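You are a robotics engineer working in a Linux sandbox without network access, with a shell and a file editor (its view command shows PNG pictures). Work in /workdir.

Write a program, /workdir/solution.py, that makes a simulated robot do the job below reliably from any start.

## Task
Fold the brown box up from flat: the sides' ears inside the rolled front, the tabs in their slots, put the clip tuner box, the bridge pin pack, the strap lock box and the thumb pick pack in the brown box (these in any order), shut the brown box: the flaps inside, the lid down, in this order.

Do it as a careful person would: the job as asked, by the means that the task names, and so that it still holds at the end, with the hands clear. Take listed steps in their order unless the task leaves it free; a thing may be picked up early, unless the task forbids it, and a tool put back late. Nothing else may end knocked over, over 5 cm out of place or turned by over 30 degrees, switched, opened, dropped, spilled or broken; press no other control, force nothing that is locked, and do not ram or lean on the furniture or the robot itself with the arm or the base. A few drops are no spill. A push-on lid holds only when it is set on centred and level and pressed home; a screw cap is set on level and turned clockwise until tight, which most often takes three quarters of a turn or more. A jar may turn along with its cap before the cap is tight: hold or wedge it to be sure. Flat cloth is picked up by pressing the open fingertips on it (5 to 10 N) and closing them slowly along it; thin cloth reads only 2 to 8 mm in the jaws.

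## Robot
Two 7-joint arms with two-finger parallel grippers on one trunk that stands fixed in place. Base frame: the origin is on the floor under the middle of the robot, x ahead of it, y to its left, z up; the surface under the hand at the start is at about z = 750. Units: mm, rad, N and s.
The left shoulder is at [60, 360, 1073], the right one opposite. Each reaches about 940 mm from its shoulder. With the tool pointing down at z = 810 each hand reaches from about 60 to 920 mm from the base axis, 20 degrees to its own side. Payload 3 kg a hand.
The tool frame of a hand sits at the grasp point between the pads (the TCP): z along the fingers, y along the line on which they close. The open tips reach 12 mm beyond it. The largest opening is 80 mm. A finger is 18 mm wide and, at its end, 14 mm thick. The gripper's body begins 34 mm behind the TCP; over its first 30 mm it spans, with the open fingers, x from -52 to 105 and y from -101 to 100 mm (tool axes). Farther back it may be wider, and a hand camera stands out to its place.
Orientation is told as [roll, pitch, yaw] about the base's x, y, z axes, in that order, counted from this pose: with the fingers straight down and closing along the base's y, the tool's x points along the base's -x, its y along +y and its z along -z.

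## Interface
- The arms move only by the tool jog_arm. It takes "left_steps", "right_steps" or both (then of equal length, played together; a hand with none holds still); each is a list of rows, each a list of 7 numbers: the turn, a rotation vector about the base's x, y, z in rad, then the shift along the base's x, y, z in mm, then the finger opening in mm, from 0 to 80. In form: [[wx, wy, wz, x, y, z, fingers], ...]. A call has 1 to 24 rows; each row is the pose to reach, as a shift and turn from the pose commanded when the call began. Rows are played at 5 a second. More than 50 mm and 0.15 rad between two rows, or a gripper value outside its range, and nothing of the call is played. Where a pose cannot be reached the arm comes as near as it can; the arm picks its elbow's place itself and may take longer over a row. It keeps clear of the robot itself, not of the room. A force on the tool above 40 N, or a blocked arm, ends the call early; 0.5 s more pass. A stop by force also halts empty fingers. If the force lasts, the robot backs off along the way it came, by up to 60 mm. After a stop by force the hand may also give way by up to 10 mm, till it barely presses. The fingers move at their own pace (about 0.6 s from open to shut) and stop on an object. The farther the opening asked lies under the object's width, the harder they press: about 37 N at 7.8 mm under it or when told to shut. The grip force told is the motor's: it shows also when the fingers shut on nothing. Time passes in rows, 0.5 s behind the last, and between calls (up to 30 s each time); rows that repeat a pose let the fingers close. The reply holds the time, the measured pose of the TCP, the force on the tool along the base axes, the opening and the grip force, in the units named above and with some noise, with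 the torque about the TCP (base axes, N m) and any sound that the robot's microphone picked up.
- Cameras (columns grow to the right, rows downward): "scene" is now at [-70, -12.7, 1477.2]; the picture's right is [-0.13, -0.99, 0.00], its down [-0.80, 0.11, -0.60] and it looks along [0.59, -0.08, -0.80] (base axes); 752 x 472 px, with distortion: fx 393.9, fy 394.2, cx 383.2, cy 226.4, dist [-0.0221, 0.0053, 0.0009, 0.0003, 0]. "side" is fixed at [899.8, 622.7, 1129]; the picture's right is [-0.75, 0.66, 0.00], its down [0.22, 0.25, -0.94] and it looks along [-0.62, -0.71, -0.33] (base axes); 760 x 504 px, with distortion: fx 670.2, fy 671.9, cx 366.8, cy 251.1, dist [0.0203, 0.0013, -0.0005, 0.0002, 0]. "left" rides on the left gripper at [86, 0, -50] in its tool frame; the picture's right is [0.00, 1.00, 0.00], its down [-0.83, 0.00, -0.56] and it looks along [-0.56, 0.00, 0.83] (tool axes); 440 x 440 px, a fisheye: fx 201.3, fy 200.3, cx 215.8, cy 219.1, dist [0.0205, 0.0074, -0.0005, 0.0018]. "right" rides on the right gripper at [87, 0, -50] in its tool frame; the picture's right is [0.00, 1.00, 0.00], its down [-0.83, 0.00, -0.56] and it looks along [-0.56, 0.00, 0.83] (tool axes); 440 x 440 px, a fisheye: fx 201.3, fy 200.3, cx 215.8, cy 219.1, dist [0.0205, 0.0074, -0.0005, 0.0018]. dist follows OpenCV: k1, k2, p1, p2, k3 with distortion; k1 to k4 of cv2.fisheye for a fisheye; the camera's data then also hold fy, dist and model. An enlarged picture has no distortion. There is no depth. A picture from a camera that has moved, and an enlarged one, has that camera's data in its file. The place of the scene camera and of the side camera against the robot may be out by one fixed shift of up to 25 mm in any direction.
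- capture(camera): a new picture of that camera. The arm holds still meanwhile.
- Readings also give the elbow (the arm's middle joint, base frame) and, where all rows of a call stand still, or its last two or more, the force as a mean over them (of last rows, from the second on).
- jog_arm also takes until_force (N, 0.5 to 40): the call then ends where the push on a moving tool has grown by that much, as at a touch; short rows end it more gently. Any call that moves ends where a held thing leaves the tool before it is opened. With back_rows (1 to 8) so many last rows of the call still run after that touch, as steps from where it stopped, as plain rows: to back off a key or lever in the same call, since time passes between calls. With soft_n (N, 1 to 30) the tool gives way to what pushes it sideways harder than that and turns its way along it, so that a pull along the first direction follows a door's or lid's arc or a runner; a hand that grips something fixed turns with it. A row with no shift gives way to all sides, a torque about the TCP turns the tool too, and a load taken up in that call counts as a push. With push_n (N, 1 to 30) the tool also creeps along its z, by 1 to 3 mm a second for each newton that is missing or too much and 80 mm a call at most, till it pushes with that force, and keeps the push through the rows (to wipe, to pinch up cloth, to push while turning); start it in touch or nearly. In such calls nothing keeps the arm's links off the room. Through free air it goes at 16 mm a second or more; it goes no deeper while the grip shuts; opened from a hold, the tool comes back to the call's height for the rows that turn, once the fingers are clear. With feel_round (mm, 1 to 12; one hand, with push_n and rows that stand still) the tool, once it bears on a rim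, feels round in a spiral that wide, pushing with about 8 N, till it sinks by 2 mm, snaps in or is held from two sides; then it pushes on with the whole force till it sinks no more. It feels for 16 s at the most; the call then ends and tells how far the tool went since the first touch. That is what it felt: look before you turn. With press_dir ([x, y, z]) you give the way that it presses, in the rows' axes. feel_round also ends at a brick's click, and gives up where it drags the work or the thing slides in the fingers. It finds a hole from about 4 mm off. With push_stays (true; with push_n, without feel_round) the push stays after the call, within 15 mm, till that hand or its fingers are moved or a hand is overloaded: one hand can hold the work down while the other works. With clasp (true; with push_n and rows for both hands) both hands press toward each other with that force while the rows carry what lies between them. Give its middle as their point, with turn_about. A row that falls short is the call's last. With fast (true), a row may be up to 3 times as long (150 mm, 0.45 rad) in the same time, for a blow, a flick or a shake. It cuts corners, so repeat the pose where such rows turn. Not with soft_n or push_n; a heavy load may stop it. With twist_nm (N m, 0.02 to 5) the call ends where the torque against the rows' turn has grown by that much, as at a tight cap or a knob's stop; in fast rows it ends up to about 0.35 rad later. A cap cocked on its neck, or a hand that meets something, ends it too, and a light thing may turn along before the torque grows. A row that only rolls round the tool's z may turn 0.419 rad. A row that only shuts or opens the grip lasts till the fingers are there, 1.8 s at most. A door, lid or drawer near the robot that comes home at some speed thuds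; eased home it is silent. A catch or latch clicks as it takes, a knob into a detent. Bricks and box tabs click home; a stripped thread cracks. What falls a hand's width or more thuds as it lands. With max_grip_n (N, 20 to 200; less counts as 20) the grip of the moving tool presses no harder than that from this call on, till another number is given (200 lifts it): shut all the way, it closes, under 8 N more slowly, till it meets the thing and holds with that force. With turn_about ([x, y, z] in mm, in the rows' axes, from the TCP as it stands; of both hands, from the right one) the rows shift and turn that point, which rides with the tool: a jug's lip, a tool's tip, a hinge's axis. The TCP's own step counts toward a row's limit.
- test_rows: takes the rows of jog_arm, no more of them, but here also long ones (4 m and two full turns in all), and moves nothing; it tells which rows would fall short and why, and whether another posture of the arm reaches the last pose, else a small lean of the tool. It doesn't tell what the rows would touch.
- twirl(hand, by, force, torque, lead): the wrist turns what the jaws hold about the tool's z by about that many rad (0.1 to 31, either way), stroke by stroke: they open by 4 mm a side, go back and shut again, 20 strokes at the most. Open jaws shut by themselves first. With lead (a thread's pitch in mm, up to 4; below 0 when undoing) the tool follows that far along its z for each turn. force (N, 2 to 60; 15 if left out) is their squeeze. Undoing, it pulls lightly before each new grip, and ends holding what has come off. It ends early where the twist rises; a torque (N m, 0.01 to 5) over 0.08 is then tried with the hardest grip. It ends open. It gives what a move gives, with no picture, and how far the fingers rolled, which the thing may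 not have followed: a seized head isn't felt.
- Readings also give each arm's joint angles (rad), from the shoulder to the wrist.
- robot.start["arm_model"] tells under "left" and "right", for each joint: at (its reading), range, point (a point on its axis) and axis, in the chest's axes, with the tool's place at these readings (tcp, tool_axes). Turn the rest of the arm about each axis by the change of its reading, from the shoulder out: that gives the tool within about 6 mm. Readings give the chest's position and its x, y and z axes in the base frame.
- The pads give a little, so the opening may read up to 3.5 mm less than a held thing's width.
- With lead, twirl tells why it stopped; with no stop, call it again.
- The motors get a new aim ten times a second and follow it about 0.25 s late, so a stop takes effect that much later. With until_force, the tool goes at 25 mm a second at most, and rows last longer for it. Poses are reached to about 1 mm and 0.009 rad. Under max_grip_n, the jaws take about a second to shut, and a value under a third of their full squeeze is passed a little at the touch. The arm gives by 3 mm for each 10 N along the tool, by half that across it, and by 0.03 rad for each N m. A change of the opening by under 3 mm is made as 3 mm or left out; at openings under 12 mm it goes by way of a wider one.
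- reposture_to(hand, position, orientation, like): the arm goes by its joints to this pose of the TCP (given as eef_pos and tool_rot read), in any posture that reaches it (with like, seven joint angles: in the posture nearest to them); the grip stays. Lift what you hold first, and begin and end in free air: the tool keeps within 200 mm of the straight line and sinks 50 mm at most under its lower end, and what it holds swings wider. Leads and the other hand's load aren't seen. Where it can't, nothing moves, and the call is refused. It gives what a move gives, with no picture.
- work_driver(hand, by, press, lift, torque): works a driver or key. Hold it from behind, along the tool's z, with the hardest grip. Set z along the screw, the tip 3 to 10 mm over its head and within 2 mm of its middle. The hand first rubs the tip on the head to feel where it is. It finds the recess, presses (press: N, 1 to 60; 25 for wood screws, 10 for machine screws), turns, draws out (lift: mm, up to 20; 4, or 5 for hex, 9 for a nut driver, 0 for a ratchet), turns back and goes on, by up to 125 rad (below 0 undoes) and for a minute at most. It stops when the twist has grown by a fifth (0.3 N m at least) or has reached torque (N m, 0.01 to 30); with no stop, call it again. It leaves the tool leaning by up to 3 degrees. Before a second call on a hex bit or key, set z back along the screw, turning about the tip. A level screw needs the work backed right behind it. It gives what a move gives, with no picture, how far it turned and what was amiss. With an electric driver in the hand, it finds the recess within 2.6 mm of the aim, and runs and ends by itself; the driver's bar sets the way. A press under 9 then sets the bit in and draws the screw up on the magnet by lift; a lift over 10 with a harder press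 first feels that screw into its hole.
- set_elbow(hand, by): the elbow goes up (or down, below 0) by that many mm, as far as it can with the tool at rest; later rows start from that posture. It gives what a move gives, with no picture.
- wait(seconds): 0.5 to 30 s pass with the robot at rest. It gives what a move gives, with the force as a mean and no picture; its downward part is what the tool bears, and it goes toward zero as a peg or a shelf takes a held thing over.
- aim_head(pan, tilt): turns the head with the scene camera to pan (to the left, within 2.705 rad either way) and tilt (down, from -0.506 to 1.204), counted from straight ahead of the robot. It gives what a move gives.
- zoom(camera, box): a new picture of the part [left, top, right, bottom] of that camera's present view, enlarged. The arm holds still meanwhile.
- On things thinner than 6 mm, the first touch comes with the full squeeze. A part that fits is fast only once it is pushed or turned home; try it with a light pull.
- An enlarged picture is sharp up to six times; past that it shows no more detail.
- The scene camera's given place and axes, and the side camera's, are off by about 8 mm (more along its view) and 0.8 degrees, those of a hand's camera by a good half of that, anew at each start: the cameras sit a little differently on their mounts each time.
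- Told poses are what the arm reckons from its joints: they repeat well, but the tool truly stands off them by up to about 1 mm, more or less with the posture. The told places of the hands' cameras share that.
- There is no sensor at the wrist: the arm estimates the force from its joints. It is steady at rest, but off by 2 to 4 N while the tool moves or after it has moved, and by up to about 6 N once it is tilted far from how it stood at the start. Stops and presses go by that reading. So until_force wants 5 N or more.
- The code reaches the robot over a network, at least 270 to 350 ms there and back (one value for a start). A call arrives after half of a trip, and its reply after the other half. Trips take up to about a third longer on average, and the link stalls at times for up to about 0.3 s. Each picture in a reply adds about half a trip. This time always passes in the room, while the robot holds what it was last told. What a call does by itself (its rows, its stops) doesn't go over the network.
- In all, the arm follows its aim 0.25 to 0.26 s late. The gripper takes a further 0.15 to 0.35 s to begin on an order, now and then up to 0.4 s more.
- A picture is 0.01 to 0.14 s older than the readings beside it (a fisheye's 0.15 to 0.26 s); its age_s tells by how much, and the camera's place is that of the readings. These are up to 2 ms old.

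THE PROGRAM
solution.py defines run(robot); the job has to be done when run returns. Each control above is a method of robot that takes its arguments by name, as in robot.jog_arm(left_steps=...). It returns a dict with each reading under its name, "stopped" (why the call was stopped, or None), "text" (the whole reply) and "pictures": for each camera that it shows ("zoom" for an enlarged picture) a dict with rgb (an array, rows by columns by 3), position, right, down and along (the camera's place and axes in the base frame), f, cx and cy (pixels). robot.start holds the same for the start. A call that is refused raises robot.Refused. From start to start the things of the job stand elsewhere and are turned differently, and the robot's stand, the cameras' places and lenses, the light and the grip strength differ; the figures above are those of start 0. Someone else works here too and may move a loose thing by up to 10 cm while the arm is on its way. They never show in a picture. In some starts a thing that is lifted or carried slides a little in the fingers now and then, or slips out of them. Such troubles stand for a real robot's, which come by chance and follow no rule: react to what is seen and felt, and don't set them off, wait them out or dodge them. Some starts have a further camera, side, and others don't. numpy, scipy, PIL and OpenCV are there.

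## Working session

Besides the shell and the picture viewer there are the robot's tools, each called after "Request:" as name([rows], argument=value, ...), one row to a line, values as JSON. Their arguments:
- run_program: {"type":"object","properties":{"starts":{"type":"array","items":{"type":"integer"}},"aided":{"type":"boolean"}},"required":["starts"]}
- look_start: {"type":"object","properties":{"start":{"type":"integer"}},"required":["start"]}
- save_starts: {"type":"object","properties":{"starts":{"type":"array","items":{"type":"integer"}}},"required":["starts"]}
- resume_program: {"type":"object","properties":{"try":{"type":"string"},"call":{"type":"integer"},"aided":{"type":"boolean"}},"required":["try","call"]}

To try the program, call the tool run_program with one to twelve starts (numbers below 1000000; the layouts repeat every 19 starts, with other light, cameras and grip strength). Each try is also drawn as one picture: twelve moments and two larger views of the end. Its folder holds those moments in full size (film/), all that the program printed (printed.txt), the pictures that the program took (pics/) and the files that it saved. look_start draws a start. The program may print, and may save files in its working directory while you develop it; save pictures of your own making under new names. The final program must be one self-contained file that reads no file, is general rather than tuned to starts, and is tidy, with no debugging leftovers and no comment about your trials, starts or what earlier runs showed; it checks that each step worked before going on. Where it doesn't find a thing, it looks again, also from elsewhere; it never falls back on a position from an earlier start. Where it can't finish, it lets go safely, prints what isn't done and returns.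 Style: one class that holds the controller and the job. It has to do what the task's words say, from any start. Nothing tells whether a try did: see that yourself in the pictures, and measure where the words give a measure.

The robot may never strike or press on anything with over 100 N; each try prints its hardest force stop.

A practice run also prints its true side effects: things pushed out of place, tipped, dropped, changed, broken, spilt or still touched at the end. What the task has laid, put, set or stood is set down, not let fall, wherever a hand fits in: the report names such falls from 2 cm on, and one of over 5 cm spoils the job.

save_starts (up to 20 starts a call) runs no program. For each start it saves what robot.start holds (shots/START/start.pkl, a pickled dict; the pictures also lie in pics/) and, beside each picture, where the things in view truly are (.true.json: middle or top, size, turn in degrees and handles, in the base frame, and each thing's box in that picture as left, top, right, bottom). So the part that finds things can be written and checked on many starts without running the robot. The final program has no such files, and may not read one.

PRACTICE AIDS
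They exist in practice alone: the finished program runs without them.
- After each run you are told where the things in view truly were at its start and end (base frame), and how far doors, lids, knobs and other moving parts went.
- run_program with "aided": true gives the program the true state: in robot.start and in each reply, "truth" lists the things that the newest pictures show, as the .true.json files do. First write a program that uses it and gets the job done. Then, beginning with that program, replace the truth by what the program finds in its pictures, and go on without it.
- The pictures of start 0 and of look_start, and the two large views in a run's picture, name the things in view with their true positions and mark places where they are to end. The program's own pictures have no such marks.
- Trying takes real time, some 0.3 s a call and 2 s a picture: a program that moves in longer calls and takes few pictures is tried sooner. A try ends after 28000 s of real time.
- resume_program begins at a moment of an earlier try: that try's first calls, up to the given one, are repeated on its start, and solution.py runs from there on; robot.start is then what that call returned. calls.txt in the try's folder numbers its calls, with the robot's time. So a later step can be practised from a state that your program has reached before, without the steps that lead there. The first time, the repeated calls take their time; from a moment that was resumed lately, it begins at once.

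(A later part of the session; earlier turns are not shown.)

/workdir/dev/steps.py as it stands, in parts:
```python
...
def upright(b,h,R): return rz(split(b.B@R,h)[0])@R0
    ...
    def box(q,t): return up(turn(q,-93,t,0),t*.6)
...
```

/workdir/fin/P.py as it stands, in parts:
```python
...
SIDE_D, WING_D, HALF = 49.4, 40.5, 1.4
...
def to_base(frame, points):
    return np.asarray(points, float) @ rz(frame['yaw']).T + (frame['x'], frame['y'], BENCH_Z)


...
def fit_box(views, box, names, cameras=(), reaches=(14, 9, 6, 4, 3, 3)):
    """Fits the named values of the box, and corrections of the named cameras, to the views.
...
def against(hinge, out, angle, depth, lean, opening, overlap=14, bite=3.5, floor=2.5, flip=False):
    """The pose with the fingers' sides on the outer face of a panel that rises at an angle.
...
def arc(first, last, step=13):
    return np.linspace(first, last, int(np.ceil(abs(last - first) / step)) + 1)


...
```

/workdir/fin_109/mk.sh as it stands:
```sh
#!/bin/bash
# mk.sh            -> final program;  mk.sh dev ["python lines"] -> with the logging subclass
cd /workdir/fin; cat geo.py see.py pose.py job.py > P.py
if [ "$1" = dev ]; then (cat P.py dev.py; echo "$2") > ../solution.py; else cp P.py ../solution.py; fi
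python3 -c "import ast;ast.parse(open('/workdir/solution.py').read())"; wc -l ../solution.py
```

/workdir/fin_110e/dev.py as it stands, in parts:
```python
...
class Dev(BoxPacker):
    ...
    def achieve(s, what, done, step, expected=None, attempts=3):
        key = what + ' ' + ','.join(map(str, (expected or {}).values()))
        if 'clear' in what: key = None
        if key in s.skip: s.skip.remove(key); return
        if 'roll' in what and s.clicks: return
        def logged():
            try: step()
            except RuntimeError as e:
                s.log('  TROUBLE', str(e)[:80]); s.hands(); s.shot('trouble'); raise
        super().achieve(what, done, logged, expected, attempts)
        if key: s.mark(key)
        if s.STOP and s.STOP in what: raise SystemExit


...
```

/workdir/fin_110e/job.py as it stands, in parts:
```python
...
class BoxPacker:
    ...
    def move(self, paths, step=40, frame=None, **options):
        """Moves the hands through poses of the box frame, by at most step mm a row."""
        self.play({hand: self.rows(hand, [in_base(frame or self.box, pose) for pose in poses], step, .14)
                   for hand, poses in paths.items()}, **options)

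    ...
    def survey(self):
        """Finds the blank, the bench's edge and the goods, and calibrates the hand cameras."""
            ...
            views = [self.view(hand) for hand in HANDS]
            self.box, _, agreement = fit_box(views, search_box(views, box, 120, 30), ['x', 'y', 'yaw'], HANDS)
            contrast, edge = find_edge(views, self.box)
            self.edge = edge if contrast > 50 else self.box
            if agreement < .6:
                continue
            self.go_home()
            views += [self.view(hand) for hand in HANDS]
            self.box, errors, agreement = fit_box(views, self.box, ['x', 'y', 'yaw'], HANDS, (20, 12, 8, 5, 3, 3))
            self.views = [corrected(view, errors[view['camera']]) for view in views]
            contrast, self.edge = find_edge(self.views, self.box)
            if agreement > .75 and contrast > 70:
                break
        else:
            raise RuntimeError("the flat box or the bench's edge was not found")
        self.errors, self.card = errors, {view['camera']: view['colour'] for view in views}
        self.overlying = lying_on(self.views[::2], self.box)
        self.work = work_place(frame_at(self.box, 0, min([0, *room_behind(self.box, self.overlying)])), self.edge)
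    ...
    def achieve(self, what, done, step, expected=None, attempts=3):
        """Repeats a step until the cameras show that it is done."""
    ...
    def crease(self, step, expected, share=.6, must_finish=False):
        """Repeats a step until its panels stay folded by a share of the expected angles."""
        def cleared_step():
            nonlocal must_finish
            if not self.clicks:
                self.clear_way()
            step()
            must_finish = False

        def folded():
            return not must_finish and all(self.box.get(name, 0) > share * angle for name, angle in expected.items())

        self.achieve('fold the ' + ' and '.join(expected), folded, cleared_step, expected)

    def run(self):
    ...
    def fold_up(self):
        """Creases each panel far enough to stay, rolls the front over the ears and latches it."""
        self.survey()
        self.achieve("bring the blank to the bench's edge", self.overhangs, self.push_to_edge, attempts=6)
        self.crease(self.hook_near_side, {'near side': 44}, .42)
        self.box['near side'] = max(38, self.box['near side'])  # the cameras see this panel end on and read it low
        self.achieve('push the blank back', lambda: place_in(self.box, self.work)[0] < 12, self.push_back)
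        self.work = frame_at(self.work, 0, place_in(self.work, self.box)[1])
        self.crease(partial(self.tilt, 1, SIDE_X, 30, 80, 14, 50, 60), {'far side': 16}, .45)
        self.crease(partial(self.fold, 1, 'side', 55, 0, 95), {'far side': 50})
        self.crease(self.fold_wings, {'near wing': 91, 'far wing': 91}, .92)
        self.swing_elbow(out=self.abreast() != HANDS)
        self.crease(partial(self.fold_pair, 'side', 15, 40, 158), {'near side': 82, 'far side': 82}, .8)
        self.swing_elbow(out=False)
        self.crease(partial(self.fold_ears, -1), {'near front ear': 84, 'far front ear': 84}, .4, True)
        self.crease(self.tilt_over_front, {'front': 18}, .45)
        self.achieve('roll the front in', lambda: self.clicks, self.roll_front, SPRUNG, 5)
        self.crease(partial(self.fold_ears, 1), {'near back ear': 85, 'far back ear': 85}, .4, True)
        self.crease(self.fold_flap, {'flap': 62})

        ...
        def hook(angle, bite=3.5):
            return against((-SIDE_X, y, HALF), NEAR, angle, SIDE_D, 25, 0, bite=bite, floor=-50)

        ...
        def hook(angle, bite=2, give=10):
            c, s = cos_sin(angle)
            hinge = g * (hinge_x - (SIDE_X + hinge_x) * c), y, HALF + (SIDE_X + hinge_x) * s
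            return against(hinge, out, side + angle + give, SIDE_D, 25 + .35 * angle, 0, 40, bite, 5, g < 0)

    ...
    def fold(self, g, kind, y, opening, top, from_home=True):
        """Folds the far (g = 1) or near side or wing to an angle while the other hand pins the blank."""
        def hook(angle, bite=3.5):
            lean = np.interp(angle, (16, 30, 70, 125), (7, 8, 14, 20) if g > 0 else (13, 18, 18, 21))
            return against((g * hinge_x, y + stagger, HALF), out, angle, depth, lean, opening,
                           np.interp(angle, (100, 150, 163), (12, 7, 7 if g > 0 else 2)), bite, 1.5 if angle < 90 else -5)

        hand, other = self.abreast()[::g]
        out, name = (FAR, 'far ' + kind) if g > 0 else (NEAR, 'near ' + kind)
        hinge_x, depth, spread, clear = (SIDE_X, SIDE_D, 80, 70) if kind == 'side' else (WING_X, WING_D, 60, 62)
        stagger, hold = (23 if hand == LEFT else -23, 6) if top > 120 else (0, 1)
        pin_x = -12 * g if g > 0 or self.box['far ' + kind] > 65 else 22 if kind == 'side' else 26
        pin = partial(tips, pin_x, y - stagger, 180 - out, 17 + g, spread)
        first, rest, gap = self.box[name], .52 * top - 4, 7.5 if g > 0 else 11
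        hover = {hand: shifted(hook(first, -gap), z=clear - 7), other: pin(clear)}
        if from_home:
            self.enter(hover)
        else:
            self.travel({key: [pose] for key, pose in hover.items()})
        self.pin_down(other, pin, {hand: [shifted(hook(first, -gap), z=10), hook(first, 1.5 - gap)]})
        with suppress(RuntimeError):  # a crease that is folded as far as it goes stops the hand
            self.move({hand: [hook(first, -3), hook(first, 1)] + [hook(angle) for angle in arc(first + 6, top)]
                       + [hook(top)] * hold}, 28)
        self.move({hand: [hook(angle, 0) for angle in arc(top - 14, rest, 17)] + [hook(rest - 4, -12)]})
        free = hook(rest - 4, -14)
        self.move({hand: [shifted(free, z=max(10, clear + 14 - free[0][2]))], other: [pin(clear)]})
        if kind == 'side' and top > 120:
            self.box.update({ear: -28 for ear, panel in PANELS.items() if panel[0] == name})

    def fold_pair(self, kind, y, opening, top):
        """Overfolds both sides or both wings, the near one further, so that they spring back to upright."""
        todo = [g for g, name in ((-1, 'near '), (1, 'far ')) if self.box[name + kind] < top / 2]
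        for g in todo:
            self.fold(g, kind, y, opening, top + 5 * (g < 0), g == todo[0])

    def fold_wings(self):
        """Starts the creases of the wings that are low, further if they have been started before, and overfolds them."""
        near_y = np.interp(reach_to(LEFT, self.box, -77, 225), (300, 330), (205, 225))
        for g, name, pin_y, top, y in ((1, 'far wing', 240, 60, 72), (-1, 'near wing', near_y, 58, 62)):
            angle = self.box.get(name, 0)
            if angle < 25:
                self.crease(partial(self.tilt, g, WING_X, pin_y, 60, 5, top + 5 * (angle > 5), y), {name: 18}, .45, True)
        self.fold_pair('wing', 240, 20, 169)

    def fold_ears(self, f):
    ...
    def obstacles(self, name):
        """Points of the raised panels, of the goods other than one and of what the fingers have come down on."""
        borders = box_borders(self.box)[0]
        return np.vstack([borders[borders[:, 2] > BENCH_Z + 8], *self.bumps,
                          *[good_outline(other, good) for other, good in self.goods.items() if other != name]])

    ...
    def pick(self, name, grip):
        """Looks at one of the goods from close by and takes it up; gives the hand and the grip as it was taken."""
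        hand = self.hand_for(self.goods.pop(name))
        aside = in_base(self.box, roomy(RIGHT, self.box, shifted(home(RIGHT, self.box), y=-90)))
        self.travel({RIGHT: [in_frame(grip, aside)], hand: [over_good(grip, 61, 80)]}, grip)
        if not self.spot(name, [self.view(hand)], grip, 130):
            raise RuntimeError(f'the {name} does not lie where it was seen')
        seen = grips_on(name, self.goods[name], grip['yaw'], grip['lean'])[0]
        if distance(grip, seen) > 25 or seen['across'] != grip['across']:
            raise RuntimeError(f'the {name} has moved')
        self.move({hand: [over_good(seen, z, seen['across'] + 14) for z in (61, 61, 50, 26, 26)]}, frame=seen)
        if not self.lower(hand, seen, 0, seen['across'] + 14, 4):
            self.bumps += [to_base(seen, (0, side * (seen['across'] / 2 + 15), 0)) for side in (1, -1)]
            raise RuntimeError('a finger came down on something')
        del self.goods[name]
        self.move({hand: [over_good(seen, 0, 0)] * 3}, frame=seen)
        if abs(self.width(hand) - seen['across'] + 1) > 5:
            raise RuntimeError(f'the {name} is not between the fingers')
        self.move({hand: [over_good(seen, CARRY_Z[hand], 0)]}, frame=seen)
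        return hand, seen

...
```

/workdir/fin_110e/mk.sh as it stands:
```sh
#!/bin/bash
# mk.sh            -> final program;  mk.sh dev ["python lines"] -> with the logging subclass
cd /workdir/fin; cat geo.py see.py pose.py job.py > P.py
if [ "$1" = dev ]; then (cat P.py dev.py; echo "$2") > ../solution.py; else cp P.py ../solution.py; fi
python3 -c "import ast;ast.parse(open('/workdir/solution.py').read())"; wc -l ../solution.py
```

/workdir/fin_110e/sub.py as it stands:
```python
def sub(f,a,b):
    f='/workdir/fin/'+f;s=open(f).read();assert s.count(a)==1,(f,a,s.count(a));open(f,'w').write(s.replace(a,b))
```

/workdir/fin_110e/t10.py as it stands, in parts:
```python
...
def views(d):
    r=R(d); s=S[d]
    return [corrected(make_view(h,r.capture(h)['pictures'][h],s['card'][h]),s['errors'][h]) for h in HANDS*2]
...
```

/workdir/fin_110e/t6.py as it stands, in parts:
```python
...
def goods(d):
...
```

```bash
cd /workdir/fin; cat > e12.py <<'E'
from sub import sub
sub('job.py', """            self.box, errors, agreement = fit_box(views, self.box, ['x', 'y', 'yaw'], HANDS, (20, 12, 8, 5, 3, 3))
""", """            self.box, _, agreement = fit_box(views, self.box, ['x', 'y', 'yaw'], HANDS, (20, 14, 12, 12))
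            errors = fit_box(views[2:], self.box, [], HANDS, (20, 12, 8, 5, 3, 3))[1]
""")
sub('job.py', """        self.crease(partial(self.fold_pair, 'side', 15, 40, 158), {'near side': 82, 'far side': 82}, .8)
""", """        for g, name, top in ((-1, 'near side', 163), (1, 'far side', 158)):
            self.crease(partial(self.fold, g, 'side', 15, 40, top), {name: 83}, .8, True)
""")
sub('job.py', """        self.achieve('fold the ' + ' and '.join(expected), folded, cleared_step, expected)
""", """        self.achieve('fold the ' + ' and '.join(expected), folded, cleared_step, expected, 4)
""")
sub('job.py', """            return against((g * hinge_x, y + stagger, HALF), out, angle, depth, lean, opening,
                           np.interp(angle, (100, 150, 163), (12, 7, 7 if g > 0 else 2)), bite, 1.5 if angle < 90 else -5)
""", """            overlaps = (12, -3, -3, -3) if kind == 'side' else (12, 9, 7, 7 if g > 0 else 2)
            return against((g * hinge_x, y + stagger, HALF), out, angle, depth, lean, opening,
                           np.interp(angle, (100, 132, 150, 163), overlaps), bite, 1.5 if angle < 90 else -5)
""")
sub('job.py', """        with suppress(RuntimeError):  # a crease that is folded as far as it goes stops the hand
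            self.move({hand: [hook(first, -3), hook(first, 1)] + [hook(angle) for angle in arc(first + 6, top)]
                       + [hook(top)] * hold}, 28)
""", """        try:
            self.move({hand: [hook(first, -3), hook(first, 1)] + [hook(angle) for angle in arc(first + 6, top)]
                       + [hook(top)] * hold}, 28)
        except RuntimeError:
            if kind == 'side':  # a wing stops the hand only once it lies flat
                raise
""")
sub('job.py', """    def fold_pair(self, kind, y, opening, top):
        \"\"\"Overfolds both sides or both wings, the near one further, so that they spring back to upright.\"\"\"
        todo = [g for g, name in ((-1, 'near '), (1, 'far ')) if self.box[name + kind] < top / 2]
        for g in todo:
            self.fold(g, kind, y, opening, top + 5 * (g < 0), g == todo[0])

""", "")
sub('job.py', """        self.fold_pair('wing', 240, 20, 169)
""", """        low = [g for g, name in ((-1, 'near wing'), (1, 'far wing')) if self.box[name] < 84.5]
        for g in low:
            self.fold(g, 'wing', 240, 20, 169 if g > 0 else 174, g == low[0])
""")
sub('job.py', """            self.bumps += [to_base(seen, (0, side * (seen['across'] / 2 + 15), 0)) for side in (1, -1)]
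""", """            self.goods[name]['bumps'] = [to_base(seen, (0, side * (seen['across'] / 2 + 15), 0)) for side in (1, -1)]
""")
sub('job.py', """BENCH_Z + 8], *self.bumps,
""", """BENCH_Z + 8], *self.bumps, *self.goods[name].get('bumps', []),
""")
E
python3 e12.py; ./mk.sh; cat t9.py | head -40; cat > t26.py <<'E'
import sys,glob,P
from t9 import *
_f=P.fit_box;Q=[]
def f(*a,**k):
    r=_f(*a,**k);Q.append(r[2]);return r
P.fit_box=f
for d in sys.argv[1:]:
    Q.clear()
    try: j=survey(d);print(d[-12:],np.round(Q,2),round(j.edge['x']),len(j.goods),flush=True)
    except Exception as e: print(d[-12:],np.round(Q,2),repr(e)[:60])
E
(python3 t26.py /workdir/runs/111_start{199,190,192,201,203,207,225} > /tmp/a.txt &  python3 t26.py /workdir/runs/110_start{178,187,189,185} /workdir/runs/109_start{31,172,164} > /tmp/b.txt; wait); cat /tmp/a.txt /tmp/b.txt
```

```text
1589 ../solution.py
"""replays the survey of earlier runs offline -> /tmp/surveys.pkl"""
import pickle,cv2,numpy as np,glob,json,sys,os
from P import *
def load(f):
    p=json.load(open(f)); p['rgb']=cv2.imread(f[:-4]+'png')[:,:,::-1].copy(); return p
class R:
    Refused=KeyError
    def aim_head(s,**k): pass
    def __init__(s,d): s.fs=[f for f in sorted(glob.glob(f'/workdir/runs/{d}/pics/*.json')) if not os.path.basename(f).startswith('000')]
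    def capture(s,camera):
        f=next(f for f in s.fs if camera in os.path.basename(f)); s.fs.remove(f); return {'pictures':{camera:load(f)}}
def survey(d):
    j=BoxPacker.__new__(BoxPacker); j.robot=R(d); j.errors={h:np.zeros(6) for h in HANDS}; j.card={}; j.goods={}; j.bumps=[]; j.clicks=0
    j.travel=lambda *a:None; j.go_home=lambda:None; j.survey(); return j
if __name__=='__main__':
    out={}
    for d in sys.argv[1:]:
        j=survey(d); out[d]=dict(box=j.box,edge=j.edge,work=j.work,errors=j.errors,card=j.card,goods=j.goods); print(d,{k:round(v) for k,v in j.box.items()},flush=True)
    pickle.dump(out,open('surveys.pkl','wb'))
111_start199 [] StopIteration()
111_start190 [] StopIteration()
111_start192 [] StopIteration()
111_start201 [] StopIteration()
111_start203 [] StopIteration()
111_start207 [] StopIteration()
111_start225 [] StopIteration()
110_start178 [] StopIteration()
110_start187 [] StopIteration()
110_start189 [] StopIteration()
110_start185 [] StopIteration()
/109_start31 [] StopIteration()
109_start172 [] StopIteration()
109_start164 [] StopIteration()
```

```bash
cd /workdir/fin; (python3 t26.py 111_start{199,190,192,201,203,207,225} > /tmp/a.txt &  python3 t26.py 110_start{178,187,189,185} 109_start{31,172,164} > /tmp/b.txt; wait); cat /tmp/a.txt /tmp/b.txt
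```

```text
111_start199 [0.99 0.95 0.98] 467 4
111_start190 [0.99 0.99 0.98] 316 4
111_start192 [0.97 0.97 0.97] 316 4
111_start201 [0.98 0.98 0.97] 318 4
111_start203 [0.99 0.99 0.98] 317 4
111_start207 [0.97 0.97 0.98] 215 4
111_start225 [0.99 0.98 0.96] 470 4
110_start178 [0.95 0.94 0.92] 265 4
110_start187 [0.97 0.97 0.96] 473 4
110_start189 [0.96 0.94 0.92] 269 4
110_start185 [0.95 0.93 0.92] 266 4
109_start31 [0.98 0.96 0.95] 267 4
109_start172 [0.98 0.97 0.96] 368 4
109_start164 [0.98 0.95 0.92] 268 4
```

```bash
cd /workdir/fin; cp -r /workdir/fin /workdir/fin_112 2>/dev/null; ./mk.sh dev "Dev.STOP='far side 83'"; sed -i "s/if s.STOP and s.STOP in what: raise SystemExit/if s.STOP and s.STOP in (key or ''): raise SystemExit/" dev.py; ./mk.sh dev "Dev.STOP='roll'"; tail -3 ../solution.py
```

```text
1769 ../solution.py
1769 ../solution.py
    job.log('END', job.now, round(time.process_time()))

Dev.STOP='roll'
```

Request:
run_program(starts=[200,206,226,178,179,199,174,172,141,175], aided=true)

```text
start 200: the program ran to its end; ended at 499 s after 219 calls; force stops 0; side effects: none; picture: runs/112_start200/film.png
truly, at the start (base frame, mm): brown box middle [371.0, -71.0, 751.0], turned 18.0 degrees; clip tuner box middle [270.0, -312.0, 759.0], turned -87.0 degrees; brown box inside top [370.0, -70.0, 753.0], turned 18.0 degrees; bridge pin pack middle [370.0, 397.0, 758.0], turned -150.0 degrees; strap lock box middle [412.0, -322.0, 759.0], turned -11.0 degrees; thumb pick pack middle [420.0, 295.0, 758.0], turned -64.0 degrees; felt polishing block middle [630.0, 120.0, 763.0], turned -18.0 degrees; largest hex key middle [627.0, 280.0, 765.0], turned to -0.0 degrees (shut 0.0, open 180.0); second hex key middle [633.0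, 286.0, 765.0], turned to -0.0 degrees (shut 0.0, open 180.0); third hex key middle [637.0, 292.0, 765.0], turned to -0.0 degrees (shut 0.0, open 180.0); folding hex key set middle [635.0, 280.0, 761.0], turned -78.0 degrees; smallest hex key middle [641.0, 297.0, 765.0], turned to -0.0 degrees (shut 0.0, open 180.0); felt oiling block middle [612.0, 30.0, 763.0], turned 18.0 degrees; brown box inner wall middle [424.0, -236.0, 751.0], turned to 0.0 degrees (shut 90.0, open 0.0); cross screwdriver middle [545.0, 270.0, 765.0], turned -97.0 degrees; brown box right front ear middle [497.0, -154.0, 751.0], turned to -0.0 degrees (shut 90.0, open 0.0)
truly, at the end (base frame, mm): brown box middle [385.0, -28.0, 751.0], turned 1.0 degrees; clip tuner box middle [270.0, -312.0, 759.0], turned -87.0 degrees; brown box inside top [385.0, -26.0, 753.0], turned 1.0 degrees; bridge pin pack middle [370.0, 397.0, 758.0], turned -150.0 degrees; strap lock box middle [411.0, -341.0, 759.0], turned 0.0 degrees; thumb pick pack middle [434.0, 369.0, 758.0], turned -90.0 degrees; brown box wall top middle [387.0, -117.0, 802.0], turned to 88.7 degrees (shut 90.0, open 0.0); brown box right front ear middle [427.0, -115.0, 777.0], turned to 89.6 degrees (shut 90.0, open 0.0); brown box front wall middle [387.0, -120.0, 777.0], turned to 89.4 degrees (shut 90.0, open 0.0); brown box inner wall middle [387.0, -113.0, 777.0], turned to 90.5 degrees (shut 90.0, open 0.0); brown box lid flap middle [377.0, 307.0, 756.0], turned to 0.4 degrees (shut 90.0, open 0.0); brown box left front ear middle [347.0, -117.0, 777.0], turned to 89.6 degrees (shut 90.0, open 0.0); cross screwdriver middle [545.0, 270.0, 765.0], turned -97.0 degrees; brown box right lid wing middle [444.0, 205.0, 774.0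], turned to 90.0 degrees (shut 90.0, open 0.0); rusty stripped screw middle [559.0, 419.0, 753.0], turned 39.0 degrees; brown box lid middle [379.0, 200.0, 755.0], turned to -1.9 degrees (shut 90.0, open 0.0)
truly, parts that move: largest hex key turns from 0 (shut) to 180 (open) degrees: -0 at the start, -0 to -0 on the way, -0 at the end; second hex key turns from 0 (shut) to 180 (open) degrees: -0 at the start, -0 to -0 on the way, -0 at the end; third hex key turns from 0 (shut) to 180 (open) degrees: -0 at the start, -0 to -0 on the way, -0 at the end; smallest hex key turns from 0 (shut) to 180 (open) degrees: -0 at the start, -0 to -0 on the way, -0 at the end; brown box inner wall turns from 90 (shut) to 0 (open) degrees: 0 at the start, 0 to 109.5 on the way, 90.5 at the end; brown box right front ear turns from 90 (shut) to 0 (open) degrees: -0 at the start, -61.7 to 90.1 on the way, 89.6 at the end; brown box wall top turns from 90 (shut) to 0 (open) degrees: -0 at the start, -0 to 98.1 on the way, 88.7 at the end; brown box right lid wing turns from 90 (shut) to 0 (open) degrees: 0 at the start, -0.1 to 170.2 on the way, 90 at the end

start 206: the program ran to its end; ended at 1180 s after 476 calls; force stops 0; side effects: none; picture: runs/112_start206/film.png
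truly, at the start (base frame, mm): brown box middle [571.0, -3.0, 751.0], turned -35.0 degrees; clip tuner box middle [318.0, -154.0, 759.0], turned -103.0 degrees; brown box inside top [572.0, -2.0, 753.0], turned -35.0 degrees; bridge pin pack middle [843.0, 287.0, 758.0], turned 110.0 degrees; strap lock box middle [451.0, -298.0, 759.0], turned -110.0 degrees; thumb pick pack middle [867.0, 167.0, 758.0], turned -116.0 degrees; brown box left lid wing middle [636.0, 234.0, 751.0], turned to 0.0 degrees (shut 90.0, open 0.0); brown box lid middle [703.0, 183.0, 751.0], turned to 0.0 degrees (shut 90.0, open 0.0); brown box left back ear middle [561.0, 146.0, 751.0], turned to 0.0 degrees (shut 90.0, open 0.0); brown box back wall middle [638.0, 92.0, 751.0], turned to -0.0 degrees (shut 90.0, open 0.0); brown box lid flap middle [764.0, 270.0, 751.0], turned to 0.0 degrees (shut 90.0, open 0.0); brown box right lid wing middle [773.0, 137.0, 751.0], turned to 0.0 degrees (shut 90.0, open 0.0); brown box right back ear middle [715.0, 37.0, 751.0], turned to 0.0 degrees (shut 90.0, open 0.0); brown box left side middle [494.0, 51.0, 751.0], turned to -0.0 degrees (shut 90.0, open 0.0); brown box right front ear middle [580.0, -154.0, 751.0], turned to -0.0 degrees (shut 90.0, open 0.0); brown box inner wall middle [471.0, -145.0, 751.0], turned to 0.0 degrees (shut 90.0, open 0.0)
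truly, at the end (base frame, mm): brown box middle [571.0, -3.0, 751.0], turned -35.0 degrees; clip tuner box middle [318.0, -154.0, 759.0], turned -103.0 degrees; brown box inside top [572.0, -2.0, 753.0], turned -35.0 degrees; bridge pin pack middle [881.0, 234.0, 758.0], turned 111.0 degrees; strap lock box middle [451.0, -298.0, 759.0], turned -110.0 degrees; thumb pick pack middle [867.0, 167.0, 758.0], turned -116.0 degrees; brown box inner wall middle [471.0, -145.0, 751.0], turned to 0.0 degrees (shut 90.0, open 0.0); brown box right lid wing middle [773.0, 137.0, 751.0], turned to 0.0 degrees (shut 90.0, open 0.0); brown box wall top middle [487.0, -122.0, 751.0], turned to -0.0 degrees (shut 90.0, open 0.0); brown box front wall middle [504.0, -99.0, 751.0], turned to -0.0 degrees (shut 90.0, open 0.0); brown box lid middle [703.0, 183.0, 751.0], turned to 0.0 degrees (shut 90.0, open 0.0); brown box right back ear middle [715.0, 37.0, 751.0], turned to 0.0 degrees (shut 90.0, open 0.0); brown box back wall middle [638.0, 92.0, 751.0], turned to -0.0 degrees (shut 90.0, open 0.0); brown box right front ear middle [580.0, -154.0, 751.0], turned to -0.0 degrees (shut 90.0, open 0.0); brown box left front ear middle [426.0, -45.0, 751.0], turned to -0.0 degrees (shut 90.0, open 0.0); brown box lid flap middle [764.0, 270.0, 751.0], turned to 0.0 degrees (shut 90.0, open 0.0)
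truly, parts that move: brown box left lid wing turns from 90 (shut) to 0 (open) degrees: 0 at the start, 0 to 0 on the way, 0 at the end; brown box lid turns from 90 (shut) to 0 (open) degrees: 0 at the start, 0 to 0 on the way, 0 at the end; brown box left back ear turns from 90 (shut) to 0 (open) degrees: 0 at the start, 0 to 0 on the way, 0 at the end; brown box back wall turns from 90 (shut) to 0 (open) degrees: -0 at the start, -0 to -0 on the way, -0 at the end; brown box lid flap turns from 90 (shut) to 0 (open) degrees: 0 at the start, 0 to 0 on the way, 0 at the end; brown box right lid wing turns from 90 (shut) to 0 (open) degrees: 0 at the start, 0 to 0 on the way, 0 at the end; brown box right back ear turns from 90 (shut) to 0 (open) degrees: 0 at the start, 0 to 0 on the way, 0 at the end; brown box left side turns from 90 (shut) to 0 (open) degrees: -0 at the start, -0 to -0 on the way, -0 at the end
lear the way: out of reach of the left hand
Trouble while trying to clear the way: out of reach of the left hand
Trouble while trying to clear the way: out of reach of the left hand
Trouble while trying to clear the way: out of reach of the left hand
Trouble while trying to clear the way: out of reach of the left hand
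Trouble while trying to clear the way: out of reach of the left hand
Trouble while trying to bring the blank to the bench's edge: could not clear the way
Trouble while trying to clear the way: out of reach of the left hand
Trouble while trying to clear the way: out of reach of the left hand
Trouble while trying to clear the way: out of reach of the left hand
Trouble while trying to clear the way: out of reach of the left hand
Trouble while trying to clear the way: out of reach of the left hand
Trouble while trying to clear the way: out of reach of the left hand
Trouble while trying to clear the way: out of reach of the left hand
Trouble while trying to clear the way: out of reach of the left hand
Trouble while trying to bring the blank to the bench's edge: could not clear the way
Trouble while trying to clear the way: out of reach of the left hand
Trouble while trying to clear the way: out of reach of the left hand
Trouble while trying to clear the way: out of reach of the left hand
Trouble while trying to clear the way: out of reach of the left hand
Trouble while trying to clear the way: out of reach of the left hand
Trouble while trying to clear the way: out of reach of the left hand
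Trouble while trying to clear the way: out of reach of the left hand
Trouble while trying to clear the way: out of reach of the left hand
Trouble while trying to bring the blank to the bench's edge: could not clear the way
Trouble while trying to clear the way: out of reach of the left hand
Trouble while trying to clear the way: out of reach of the left hand
Trouble while trying to clear the way: out of reach of the left hand
Trouble while trying to clear the way: out of reach of the left hand
Trouble while trying to clear the way: out of reach of the left hand
Trouble while trying to clear the way: out of reach of the left hand
Trouble while trying to clear the way: out of reach of the left hand
Trouble while trying to clear the way: out of reach of the left hand
Trouble while trying to bring the blank to the bench's edge: could not clear the way
Not done: folding the box up, packing the goods, shutting the box (could not bring the blank to the bench's edge).

start 226: the program ran to its end; ended at 534 s after 229 calls; force stops 1, the hardest at 44 N; side effects: none; picture: runs/112_start226/film.png
truly, at the start (base frame, mm): brown box middle [345.0, 21.0, 751.0], turned -21.0 degrees; clip tuner box middle [332.0, -248.0, 759.0], turned 35.0 degrees; brown box inside top [346.0, 23.0, 753.0], turned -21.0 degrees; bridge pin pack middle [295.0, 448.0, 758.0], turned -106.0 degrees; strap lock box middle [445.0, -291.0, 759.0], turned -102.0 degrees; thumb pick pack middle [387.0, 395.0, 758.0], turned -130.0 degrees; microfibre cloth middle [637.0, -202.0, 753.0], its own corners [[502.0, -90.0, 753.0], [523.0, -328.0, 754.0], [764.0, -309.0, 753.0], [743.0, -71.0, 753.0]], 100% lying open; cross screwdriver middle [545.0, 320.0, 765.0],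 turned -97.0 degrees; largest hex key middle [627.0, 330.0, 765.0], turned to -0.0 degrees (shut 0.0, open 180.0); second hex key middle [633.0, 336.0, 765.0], turned to -0.0 degrees (shut 0.0, open 180.0); third hex key middle [638.0, 342.0, 765.0], turned to -0.0 degrees (shut 0.0, open 180.0); brown box lid flap middle [463.0, 335.0, 751.0], turned to 0.0 degrees (shut 90.0, open 0.0); smallest hex key middle [641.0, 347.0, 765.0], turned to -0.0 degrees (shut 0.0, open 180.0); folding hex key set middle [635.0, 330.0, 761.0], turned -78.0 degrees; brown box right lid wing middle [505.0, 208.0, 751.0], turned to -0.0 degrees (shut 90.0, open 0.0); brown box lid middle [425.0, 235.0, 751.0], turned to -0.0 degrees (shut 90.0, open 0.0)
truly, at the end (base frame, mm): brown box middle [392.0, -33.0, 751.0], turned 1.0 degrees; clip tuner box middle [372.0, -309.0, 759.0], turned 10.0 degrees; brown box inside top [392.0, -31.0, 753.0], turned 1.0 degrees; bridge pin pack middle [295.0, 448.0, 758.0], turned -106.0 degrees; strap lock box middle [445.0, -299.0, 759.0], turned 179.0 degrees; thumb pick pack middle [387.0, 395.0, 758.0], turned -130.0 degrees; brown box wall top middle [394.0, -121.0, 802.0], turned to 89.1 degrees (shut 90.0, open 0.0); brown box right front ear middle [434.0, -120.0, 777.0], turned to 89.6 degrees (shut 90.0, open 0.0); brown box front wall middle [394.0, -125.0, 777.0], turned to 89.4 degrees (shut 90.0, open 0.0); brown box inner wall middle [394.0, -118.0, 777.0], turned to 90.1 degrees (shut 90.0, open 0.0); brown box lid flap middle [384.0, 302.0, 752.0], turned to 0.3 degrees (shut 90.0, open 0.0); brown box left front ear middle [354.0, -122.0, 777.0], turned to 89.6 degrees (shut 90.0, open 0.0); cross screwdriver middle [545.0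, 320.0, 765.0], turned -97.0 degrees; brown box right lid wing middle [451.0, 200.0, 772.0], turned to 89.9 degrees (shut 90.0, open 0.0); rusty stripped screw middle [559.0, 469.0, 753.0], turned 39.0 degrees; brown box lid middle [386.0, 195.0, 753.0], turned to -2.3 degrees (shut 90.0, open 0.0)
truly, parts that move: largest hex key turns from 0 (shut) to 180 (open) degrees: -0 at the start, -0 to -0 on the way, -0 at the end; second hex key turns from 0 (shut) to 180 (open) degrees: -0 at the start, -0 to -0 on the way, -0 at the end; third hex key turns from 0 (shut) to 180 (open) degrees: -0 at the start, -0 to -0 on the way, -0 at the end; brown box lid flap turns from 90 (shut) to 0 (open) degrees: 0 at the start, 0 to 0.3 on the way, 0.3 at the end; smallest hex key turns from 0 (shut) to 180 (open) degrees: -0 at the start, -0 to -0 on the way, -0 at the end; brown box right lid wing turns from 90 (shut) to 0 (open) degrees: -0 at the start, -0.1 to 167.8 on the way, 89.9 at the end; brown box lid turns from 90 (shut) to 0 (open) degrees: -0 at the start, -3.5 to 8.1 on the way, -2.3 at the end; brown box right front ear turns from 90 (shut) to 0 (open) degrees: 0 at the start, -58.9 to 90 on the way, 89.6 at the end
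Trouble while trying to fold the near side: stopped in row 15 (right hand): the force on the tool passed its limit at 44 N (the readings are from after the stop); the commanded pose is now the measured one

start 178: the program ran to its end; ended at 480 s after 211 calls; force stops 0; side effects: none; picture: runs/112_start178/film.png
truly, at the start (base frame, mm): brown box middle [380.0, -32.0, 751.0], turned 13.0 degrees; clip tuner box middle [329.0, -283.0, 759.0], turned -60.0 degrees; brown box inside top [380.0, -30.0, 753.0], turned 13.0 degrees; bridge pin pack middle [331.0, 388.0, 758.0], turned 23.0 degrees; strap lock box middle [520.0, -325.0, 759.0], turned -98.0 degrees; thumb pick pack middle [502.0, 308.0, 758.0], turned -118.0 degrees; brown box inner wall middle [419.0, -201.0, 751.0], turned to 0.0 degrees (shut 90.0, open 0.0); brown box wall top middle [412.0, -173.0, 751.0], turned to -0.0 degrees (shut 90.0, open 0.0); brown box right front ear middle [498.0, -125.0, 751.0], turned to -0.0 degrees (shut 90.0, open 0.0); brown box front wall middle [406.0, -146.0, 751.0], turned to -0.0 degrees (shut 90.0, open 0.0); cross screwdriver middle [595.0, 270.0, 765.0], turned -97.0 degrees; largest hex key middle [677.0, 280.0, 765.0], turned to -0.0 degrees (shut 0.0, open 180.0); second hex key middle [683.0, 286.0, 765.0], turned to -0.0 degrees (shut 0.0, open 180.0); third hex key middle [687.0, 291.0, 765.0], turned to -0.0 degrees (shut 0.0, open 180.0); smallest hex key middle [691.0, 297.0, 765.0], turned to -0.0 degrees (shut 0.0, open 180.0); folding hex key set middle [685.0, 280.0, 761.0], turned -78.0 degrees
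truly, at the end (base frame, mm): brown box middle [433.0, -18.0, 751.0], turned 1.0 degrees; clip tuner box middle [394.0, -300.0, 759.0], turned -80.0 degrees; brown box inside top [433.0, -16.0, 753.0], turned 1.0 degrees; bridge pin pack middle [331.0, 388.0, 758.0], turned 23.0 degrees; strap lock box middle [520.0, -325.0, 759.0], turned -98.0 degrees; thumb pick pack middle [530.0, 349.0, 758.0], turned -90.0 degrees; brown box wall top middle [434.0, -107.0, 802.0], turned to 88.6 degrees (shut 90.0, open 0.0); brown box right front ear middle [475.0, -106.0, 777.0], turned to 89.6 degrees (shut 90.0, open 0.0); brown box front wall middle [435.0, -110.0, 777.0], turned to 89.4 degrees (shut 90.0, open 0.0); brown box inner wall middle [434.0, -103.0, 777.0], turned to 90.6 degrees (shut 90.0, open 0.0); brown box lid flap middle [428.0, 317.0, 752.0], turned to 0.2 degrees (shut 90.0, open 0.0); brown box left front ear middle [394.0, -107.0, 777.0], turned to 89.6 degrees (shut 90.0, open 0.0); brown box right lid wing middle [494.0, 214.0, 772.0], turned to 90.1 degrees (shut 90.0, open 0.0); cross screwdriver middle [595.0, 270.0, 765.0], turned -97.0 degrees; rusty stripped screw middle [609.0, 419.0, 753.0], turned 39.0 degrees; brown box lid middle [430.0, 210.0, 752.0], turned to -1.8 degrees (shut 90.0, open 0.0)
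truly, parts that move: brown box inner wall turns from 90 (shut) to 0 (open) degrees: 0 at the start, 0 to 109.7 on the way, 90.6 at the end; brown box wall top turns from 90 (shut) to 0 (open) degrees: -0 at the start, -0 to 98.2 on the way, 88.6 at the end; brown box right front ear turns from 90 (shut) to 0 (open) degrees: -0 at the start, -61 to 90.1 on the way, 89.6 at the end; brown box front wall turns from 90 (shut) to 0 (open) degrees: -0 at the start, -0.1 to 90.5 on the way, 89.4 at the end; largest hex key turns from 0 (shut) to 180 (open) degrees: -0 at the start, -0 to -0 on the way, -0 at the end; second hex key turns from 0 (shut) to 180 (open) degrees: -0 at the start, -0 to -0 on the way, -0 at the end; third hex key turns from 0 (shut) to 180 (open) degrees: -0 at the start, -0 to -0 on the way, -0 at the end; smallest hex key turns from 0 (shut) to 180 (open) degrees: -0 at the start, -0 to -0 on the way, -0 at the end

start 179: the program ran to its end; ended at 434 s after 196 calls; force stops 0; side effects: none; picture: runs/112_start179/film.png
truly, at the start (base frame, mm): brown box middle [485.0, -165.0, 751.0], turned 6.0 degrees; clip tuner box middle [469.0, -442.0, 759.0], turned -82.0 degrees; brown box inside top [485.0, -164.0, 753.0], turned 6.0 degrees; bridge pin pack middle [438.0, 317.0, 758.0], turned 7.0 degrees; strap lock box middle [546.0, -430.0, 759.0], turned -75.0 degrees; thumb pick pack middle [619.0, 248.0, 758.0], turned -78.0 degrees; brown box inner wall middle [504.0, -337.0, 751.0], turned to 0.0 degrees (shut 90.0, open 0.0); brown box wall top middle [501.0, -310.0, 751.0], turned to -0.0 degrees (shut 90.0, open 0.0); brown box front wall middle [498.0, -281.0, 751.0], turned to -0.0 degrees (shut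 90.0, open 0.0); brown box right front ear middle [591.0, -272.0, 751.0], turned to -0.0 degrees (shut 90.0, open 0.0); brown box right lid wing middle [543.0, 74.0, 751.0], turned to 0.0 degrees (shut 90.0, open 0.0); brown box left front ear middle [405.0, -292.0, 751.0], turned to -0.0 degrees (shut 90.0, open 0.0); brown box lid middle [460.0, 62.0, 751.0], turned to 0.0 degrees (shut 90.0, open 0.0); brown box lid flap middle [448.0, 168.0, 751.0], turned to 0.0 degrees (shut 90.0, open 0.0); brown box right side middle [579.0, -155.0, 751.0], turned to -0.0 degrees (shut 90.0, open 0.0); cross screwdriver middle [695.0, 170.0, 765.0], turned -97.0 degrees
truly, at the end (base frame, mm): brown box middle [471.0, -90.0, 751.0], turned 2.0 degrees; clip tuner box middle [469.0, -442.0, 759.0], turned -82.0 degrees; brown box inside top [471.0, -88.0, 753.0], turned 2.0 degrees; bridge pin pack middle [438.0, 317.0, 758.0], turned 7.0 degrees; strap lock box middle [546.0, -430.0, 759.0], turned -75.0 degrees; thumb pick pack middle [619.0, 248.0, 758.0], turned -78.0 degrees; brown box wall top middle [474.0, -178.0, 802.0], turned to 89.5 degrees (shut 90.0, open 0.0); brown box right front ear middle [514.0, -177.0, 777.0], turned to 89.6 degrees (shut 90.0, open 0.0); brown box front wall middle [474.0, -181.0, 777.0], turned to 89.4 degrees (shut 90.0, open 0.0); brown box inner wall middle [474.0, -174.0, 777.0], turned to 89.7 degrees (shut 90.0, open 0.0); brown box lid flap middle [460.0, 245.0, 752.0], turned to 0.2 degrees (shut 90.0, open 0.0); brown box left front ear middle [434.0, -179.0, 777.0], turned to 89.6 degrees (shut 90.0, open 0.0); brown box right lid wing middle [528.0, 144.0, 772.0], turned to 90.0 degrees (shut 90.0, open 0.0); brown box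 lid middle [463.0, 138.0, 752.0], turned to -2.0 degrees (shut 90.0, open 0.0); brown box right side middle [540.0, -87.0, 777.0], turned to 89.2 degrees (shut 90.0, open 0.0); brown box left lid wing middle [400.0, 140.0, 772.0], turned to 95.3 degrees (shut 90.0, open 0.0)
truly, parts that move: brown box inner wall turns from 90 (shut) to 0 (open) degrees: 0 at the start, 0 to 103 on the way, 89.7 at the end; brown box wall top turns from 90 (shut) to 0 (open) degrees: -0 at the start, -0 to 97.9 on the way, 89.5 at the end; brown box front wall turns from 90 (shut) to 0 (open) degrees: -0 at the start, -0.1 to 90.5 on the way, 89.4 at the end; brown box right front ear turns from 90 (shut) to 0 (open) degrees: -0 at the start, -60.1 to 90 on the way, 89.6 at the end; brown box right lid wing turns from 90 (shut) to 0 (open) degrees: 0 at the start, -0.1 to 169.2 on the way, 90 at the end; brown box left front ear turns from 90 (shut) to 0 (open) degrees: -0 at the start, -72.3 to 155 on the way, 89.6 at the end; brown box lid turns from 90 (shut) to 0 (open) degrees: 0 at the start, -2 to 7.8 on the way, -2 at the end; brown box lid flap turns from 90 (shut) to 0 (open) degrees: 0 at the start, 0 to 0.3 on the way, 0.2 at the end

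start 199: the program ran to its end; ended at 385 s after 176 calls; force stops 0; side effects: none; picture: runs/112_start199/film.png
truly, at the start (base frame, mm): brown box middle [602.0, -53.0, 751.0], turned -11.0 degrees; clip tuner box middle [561.0, -379.0, 759.0], turned -51.0 degrees; brown box inside top [602.0, -51.0, 753.0], turned -11.0 degrees; bridge pin pack middle [575.0, 362.0, 758.0], turned -77.0 degrees; strap lock box middle [705.0, -387.0, 759.0], turned 65.0 degrees; thumb pick pack middle [694.0, 354.0, 758.0], turned -164.0 degrees; brown box left lid wing middle [562.0, 190.0, 751.0], turned to 0.0 degrees (shut 90.0, open 0.0); brown box inner wall middle [570.0, -223.0, 751.0], turned to 0.0 degrees (shut 90.0, open 0.0); brown box wall top middle [575.0, -196.0, 751.0], turned to -0.0 degrees (shut 90.0, open 0.0); brown box lid middle [644.0, 171.0, 751.0], turned to 0.0 degrees (shut 90.0, open 0.0); brown box lid flap middle [664.0, 276.0, 751.0], turned to 0.0 degrees (shut 90.0, open 0.0); brown box front wall middle [580.0, -168.0, 751.0], turned to -0.0 degrees (shut 90.0, open 0.0); brown box left back ear middle [531.0, 79.0, 751.0], turned to 0.0 degrees (shut 90.0, open 0.0); brown box right front ear middle [673.0, -186.0, 751.0], turned to -0.0 degrees (shut 90.0, open 0.0); brown box back wall middle [624.0, 62.0, 751.0], turned to -0.0 degrees (shut 90.0, open 0.0); brown box left front ear middle [488.0, -151.0, 751.0], turned to -0.0 degrees (shut 90.0, open 0.0)
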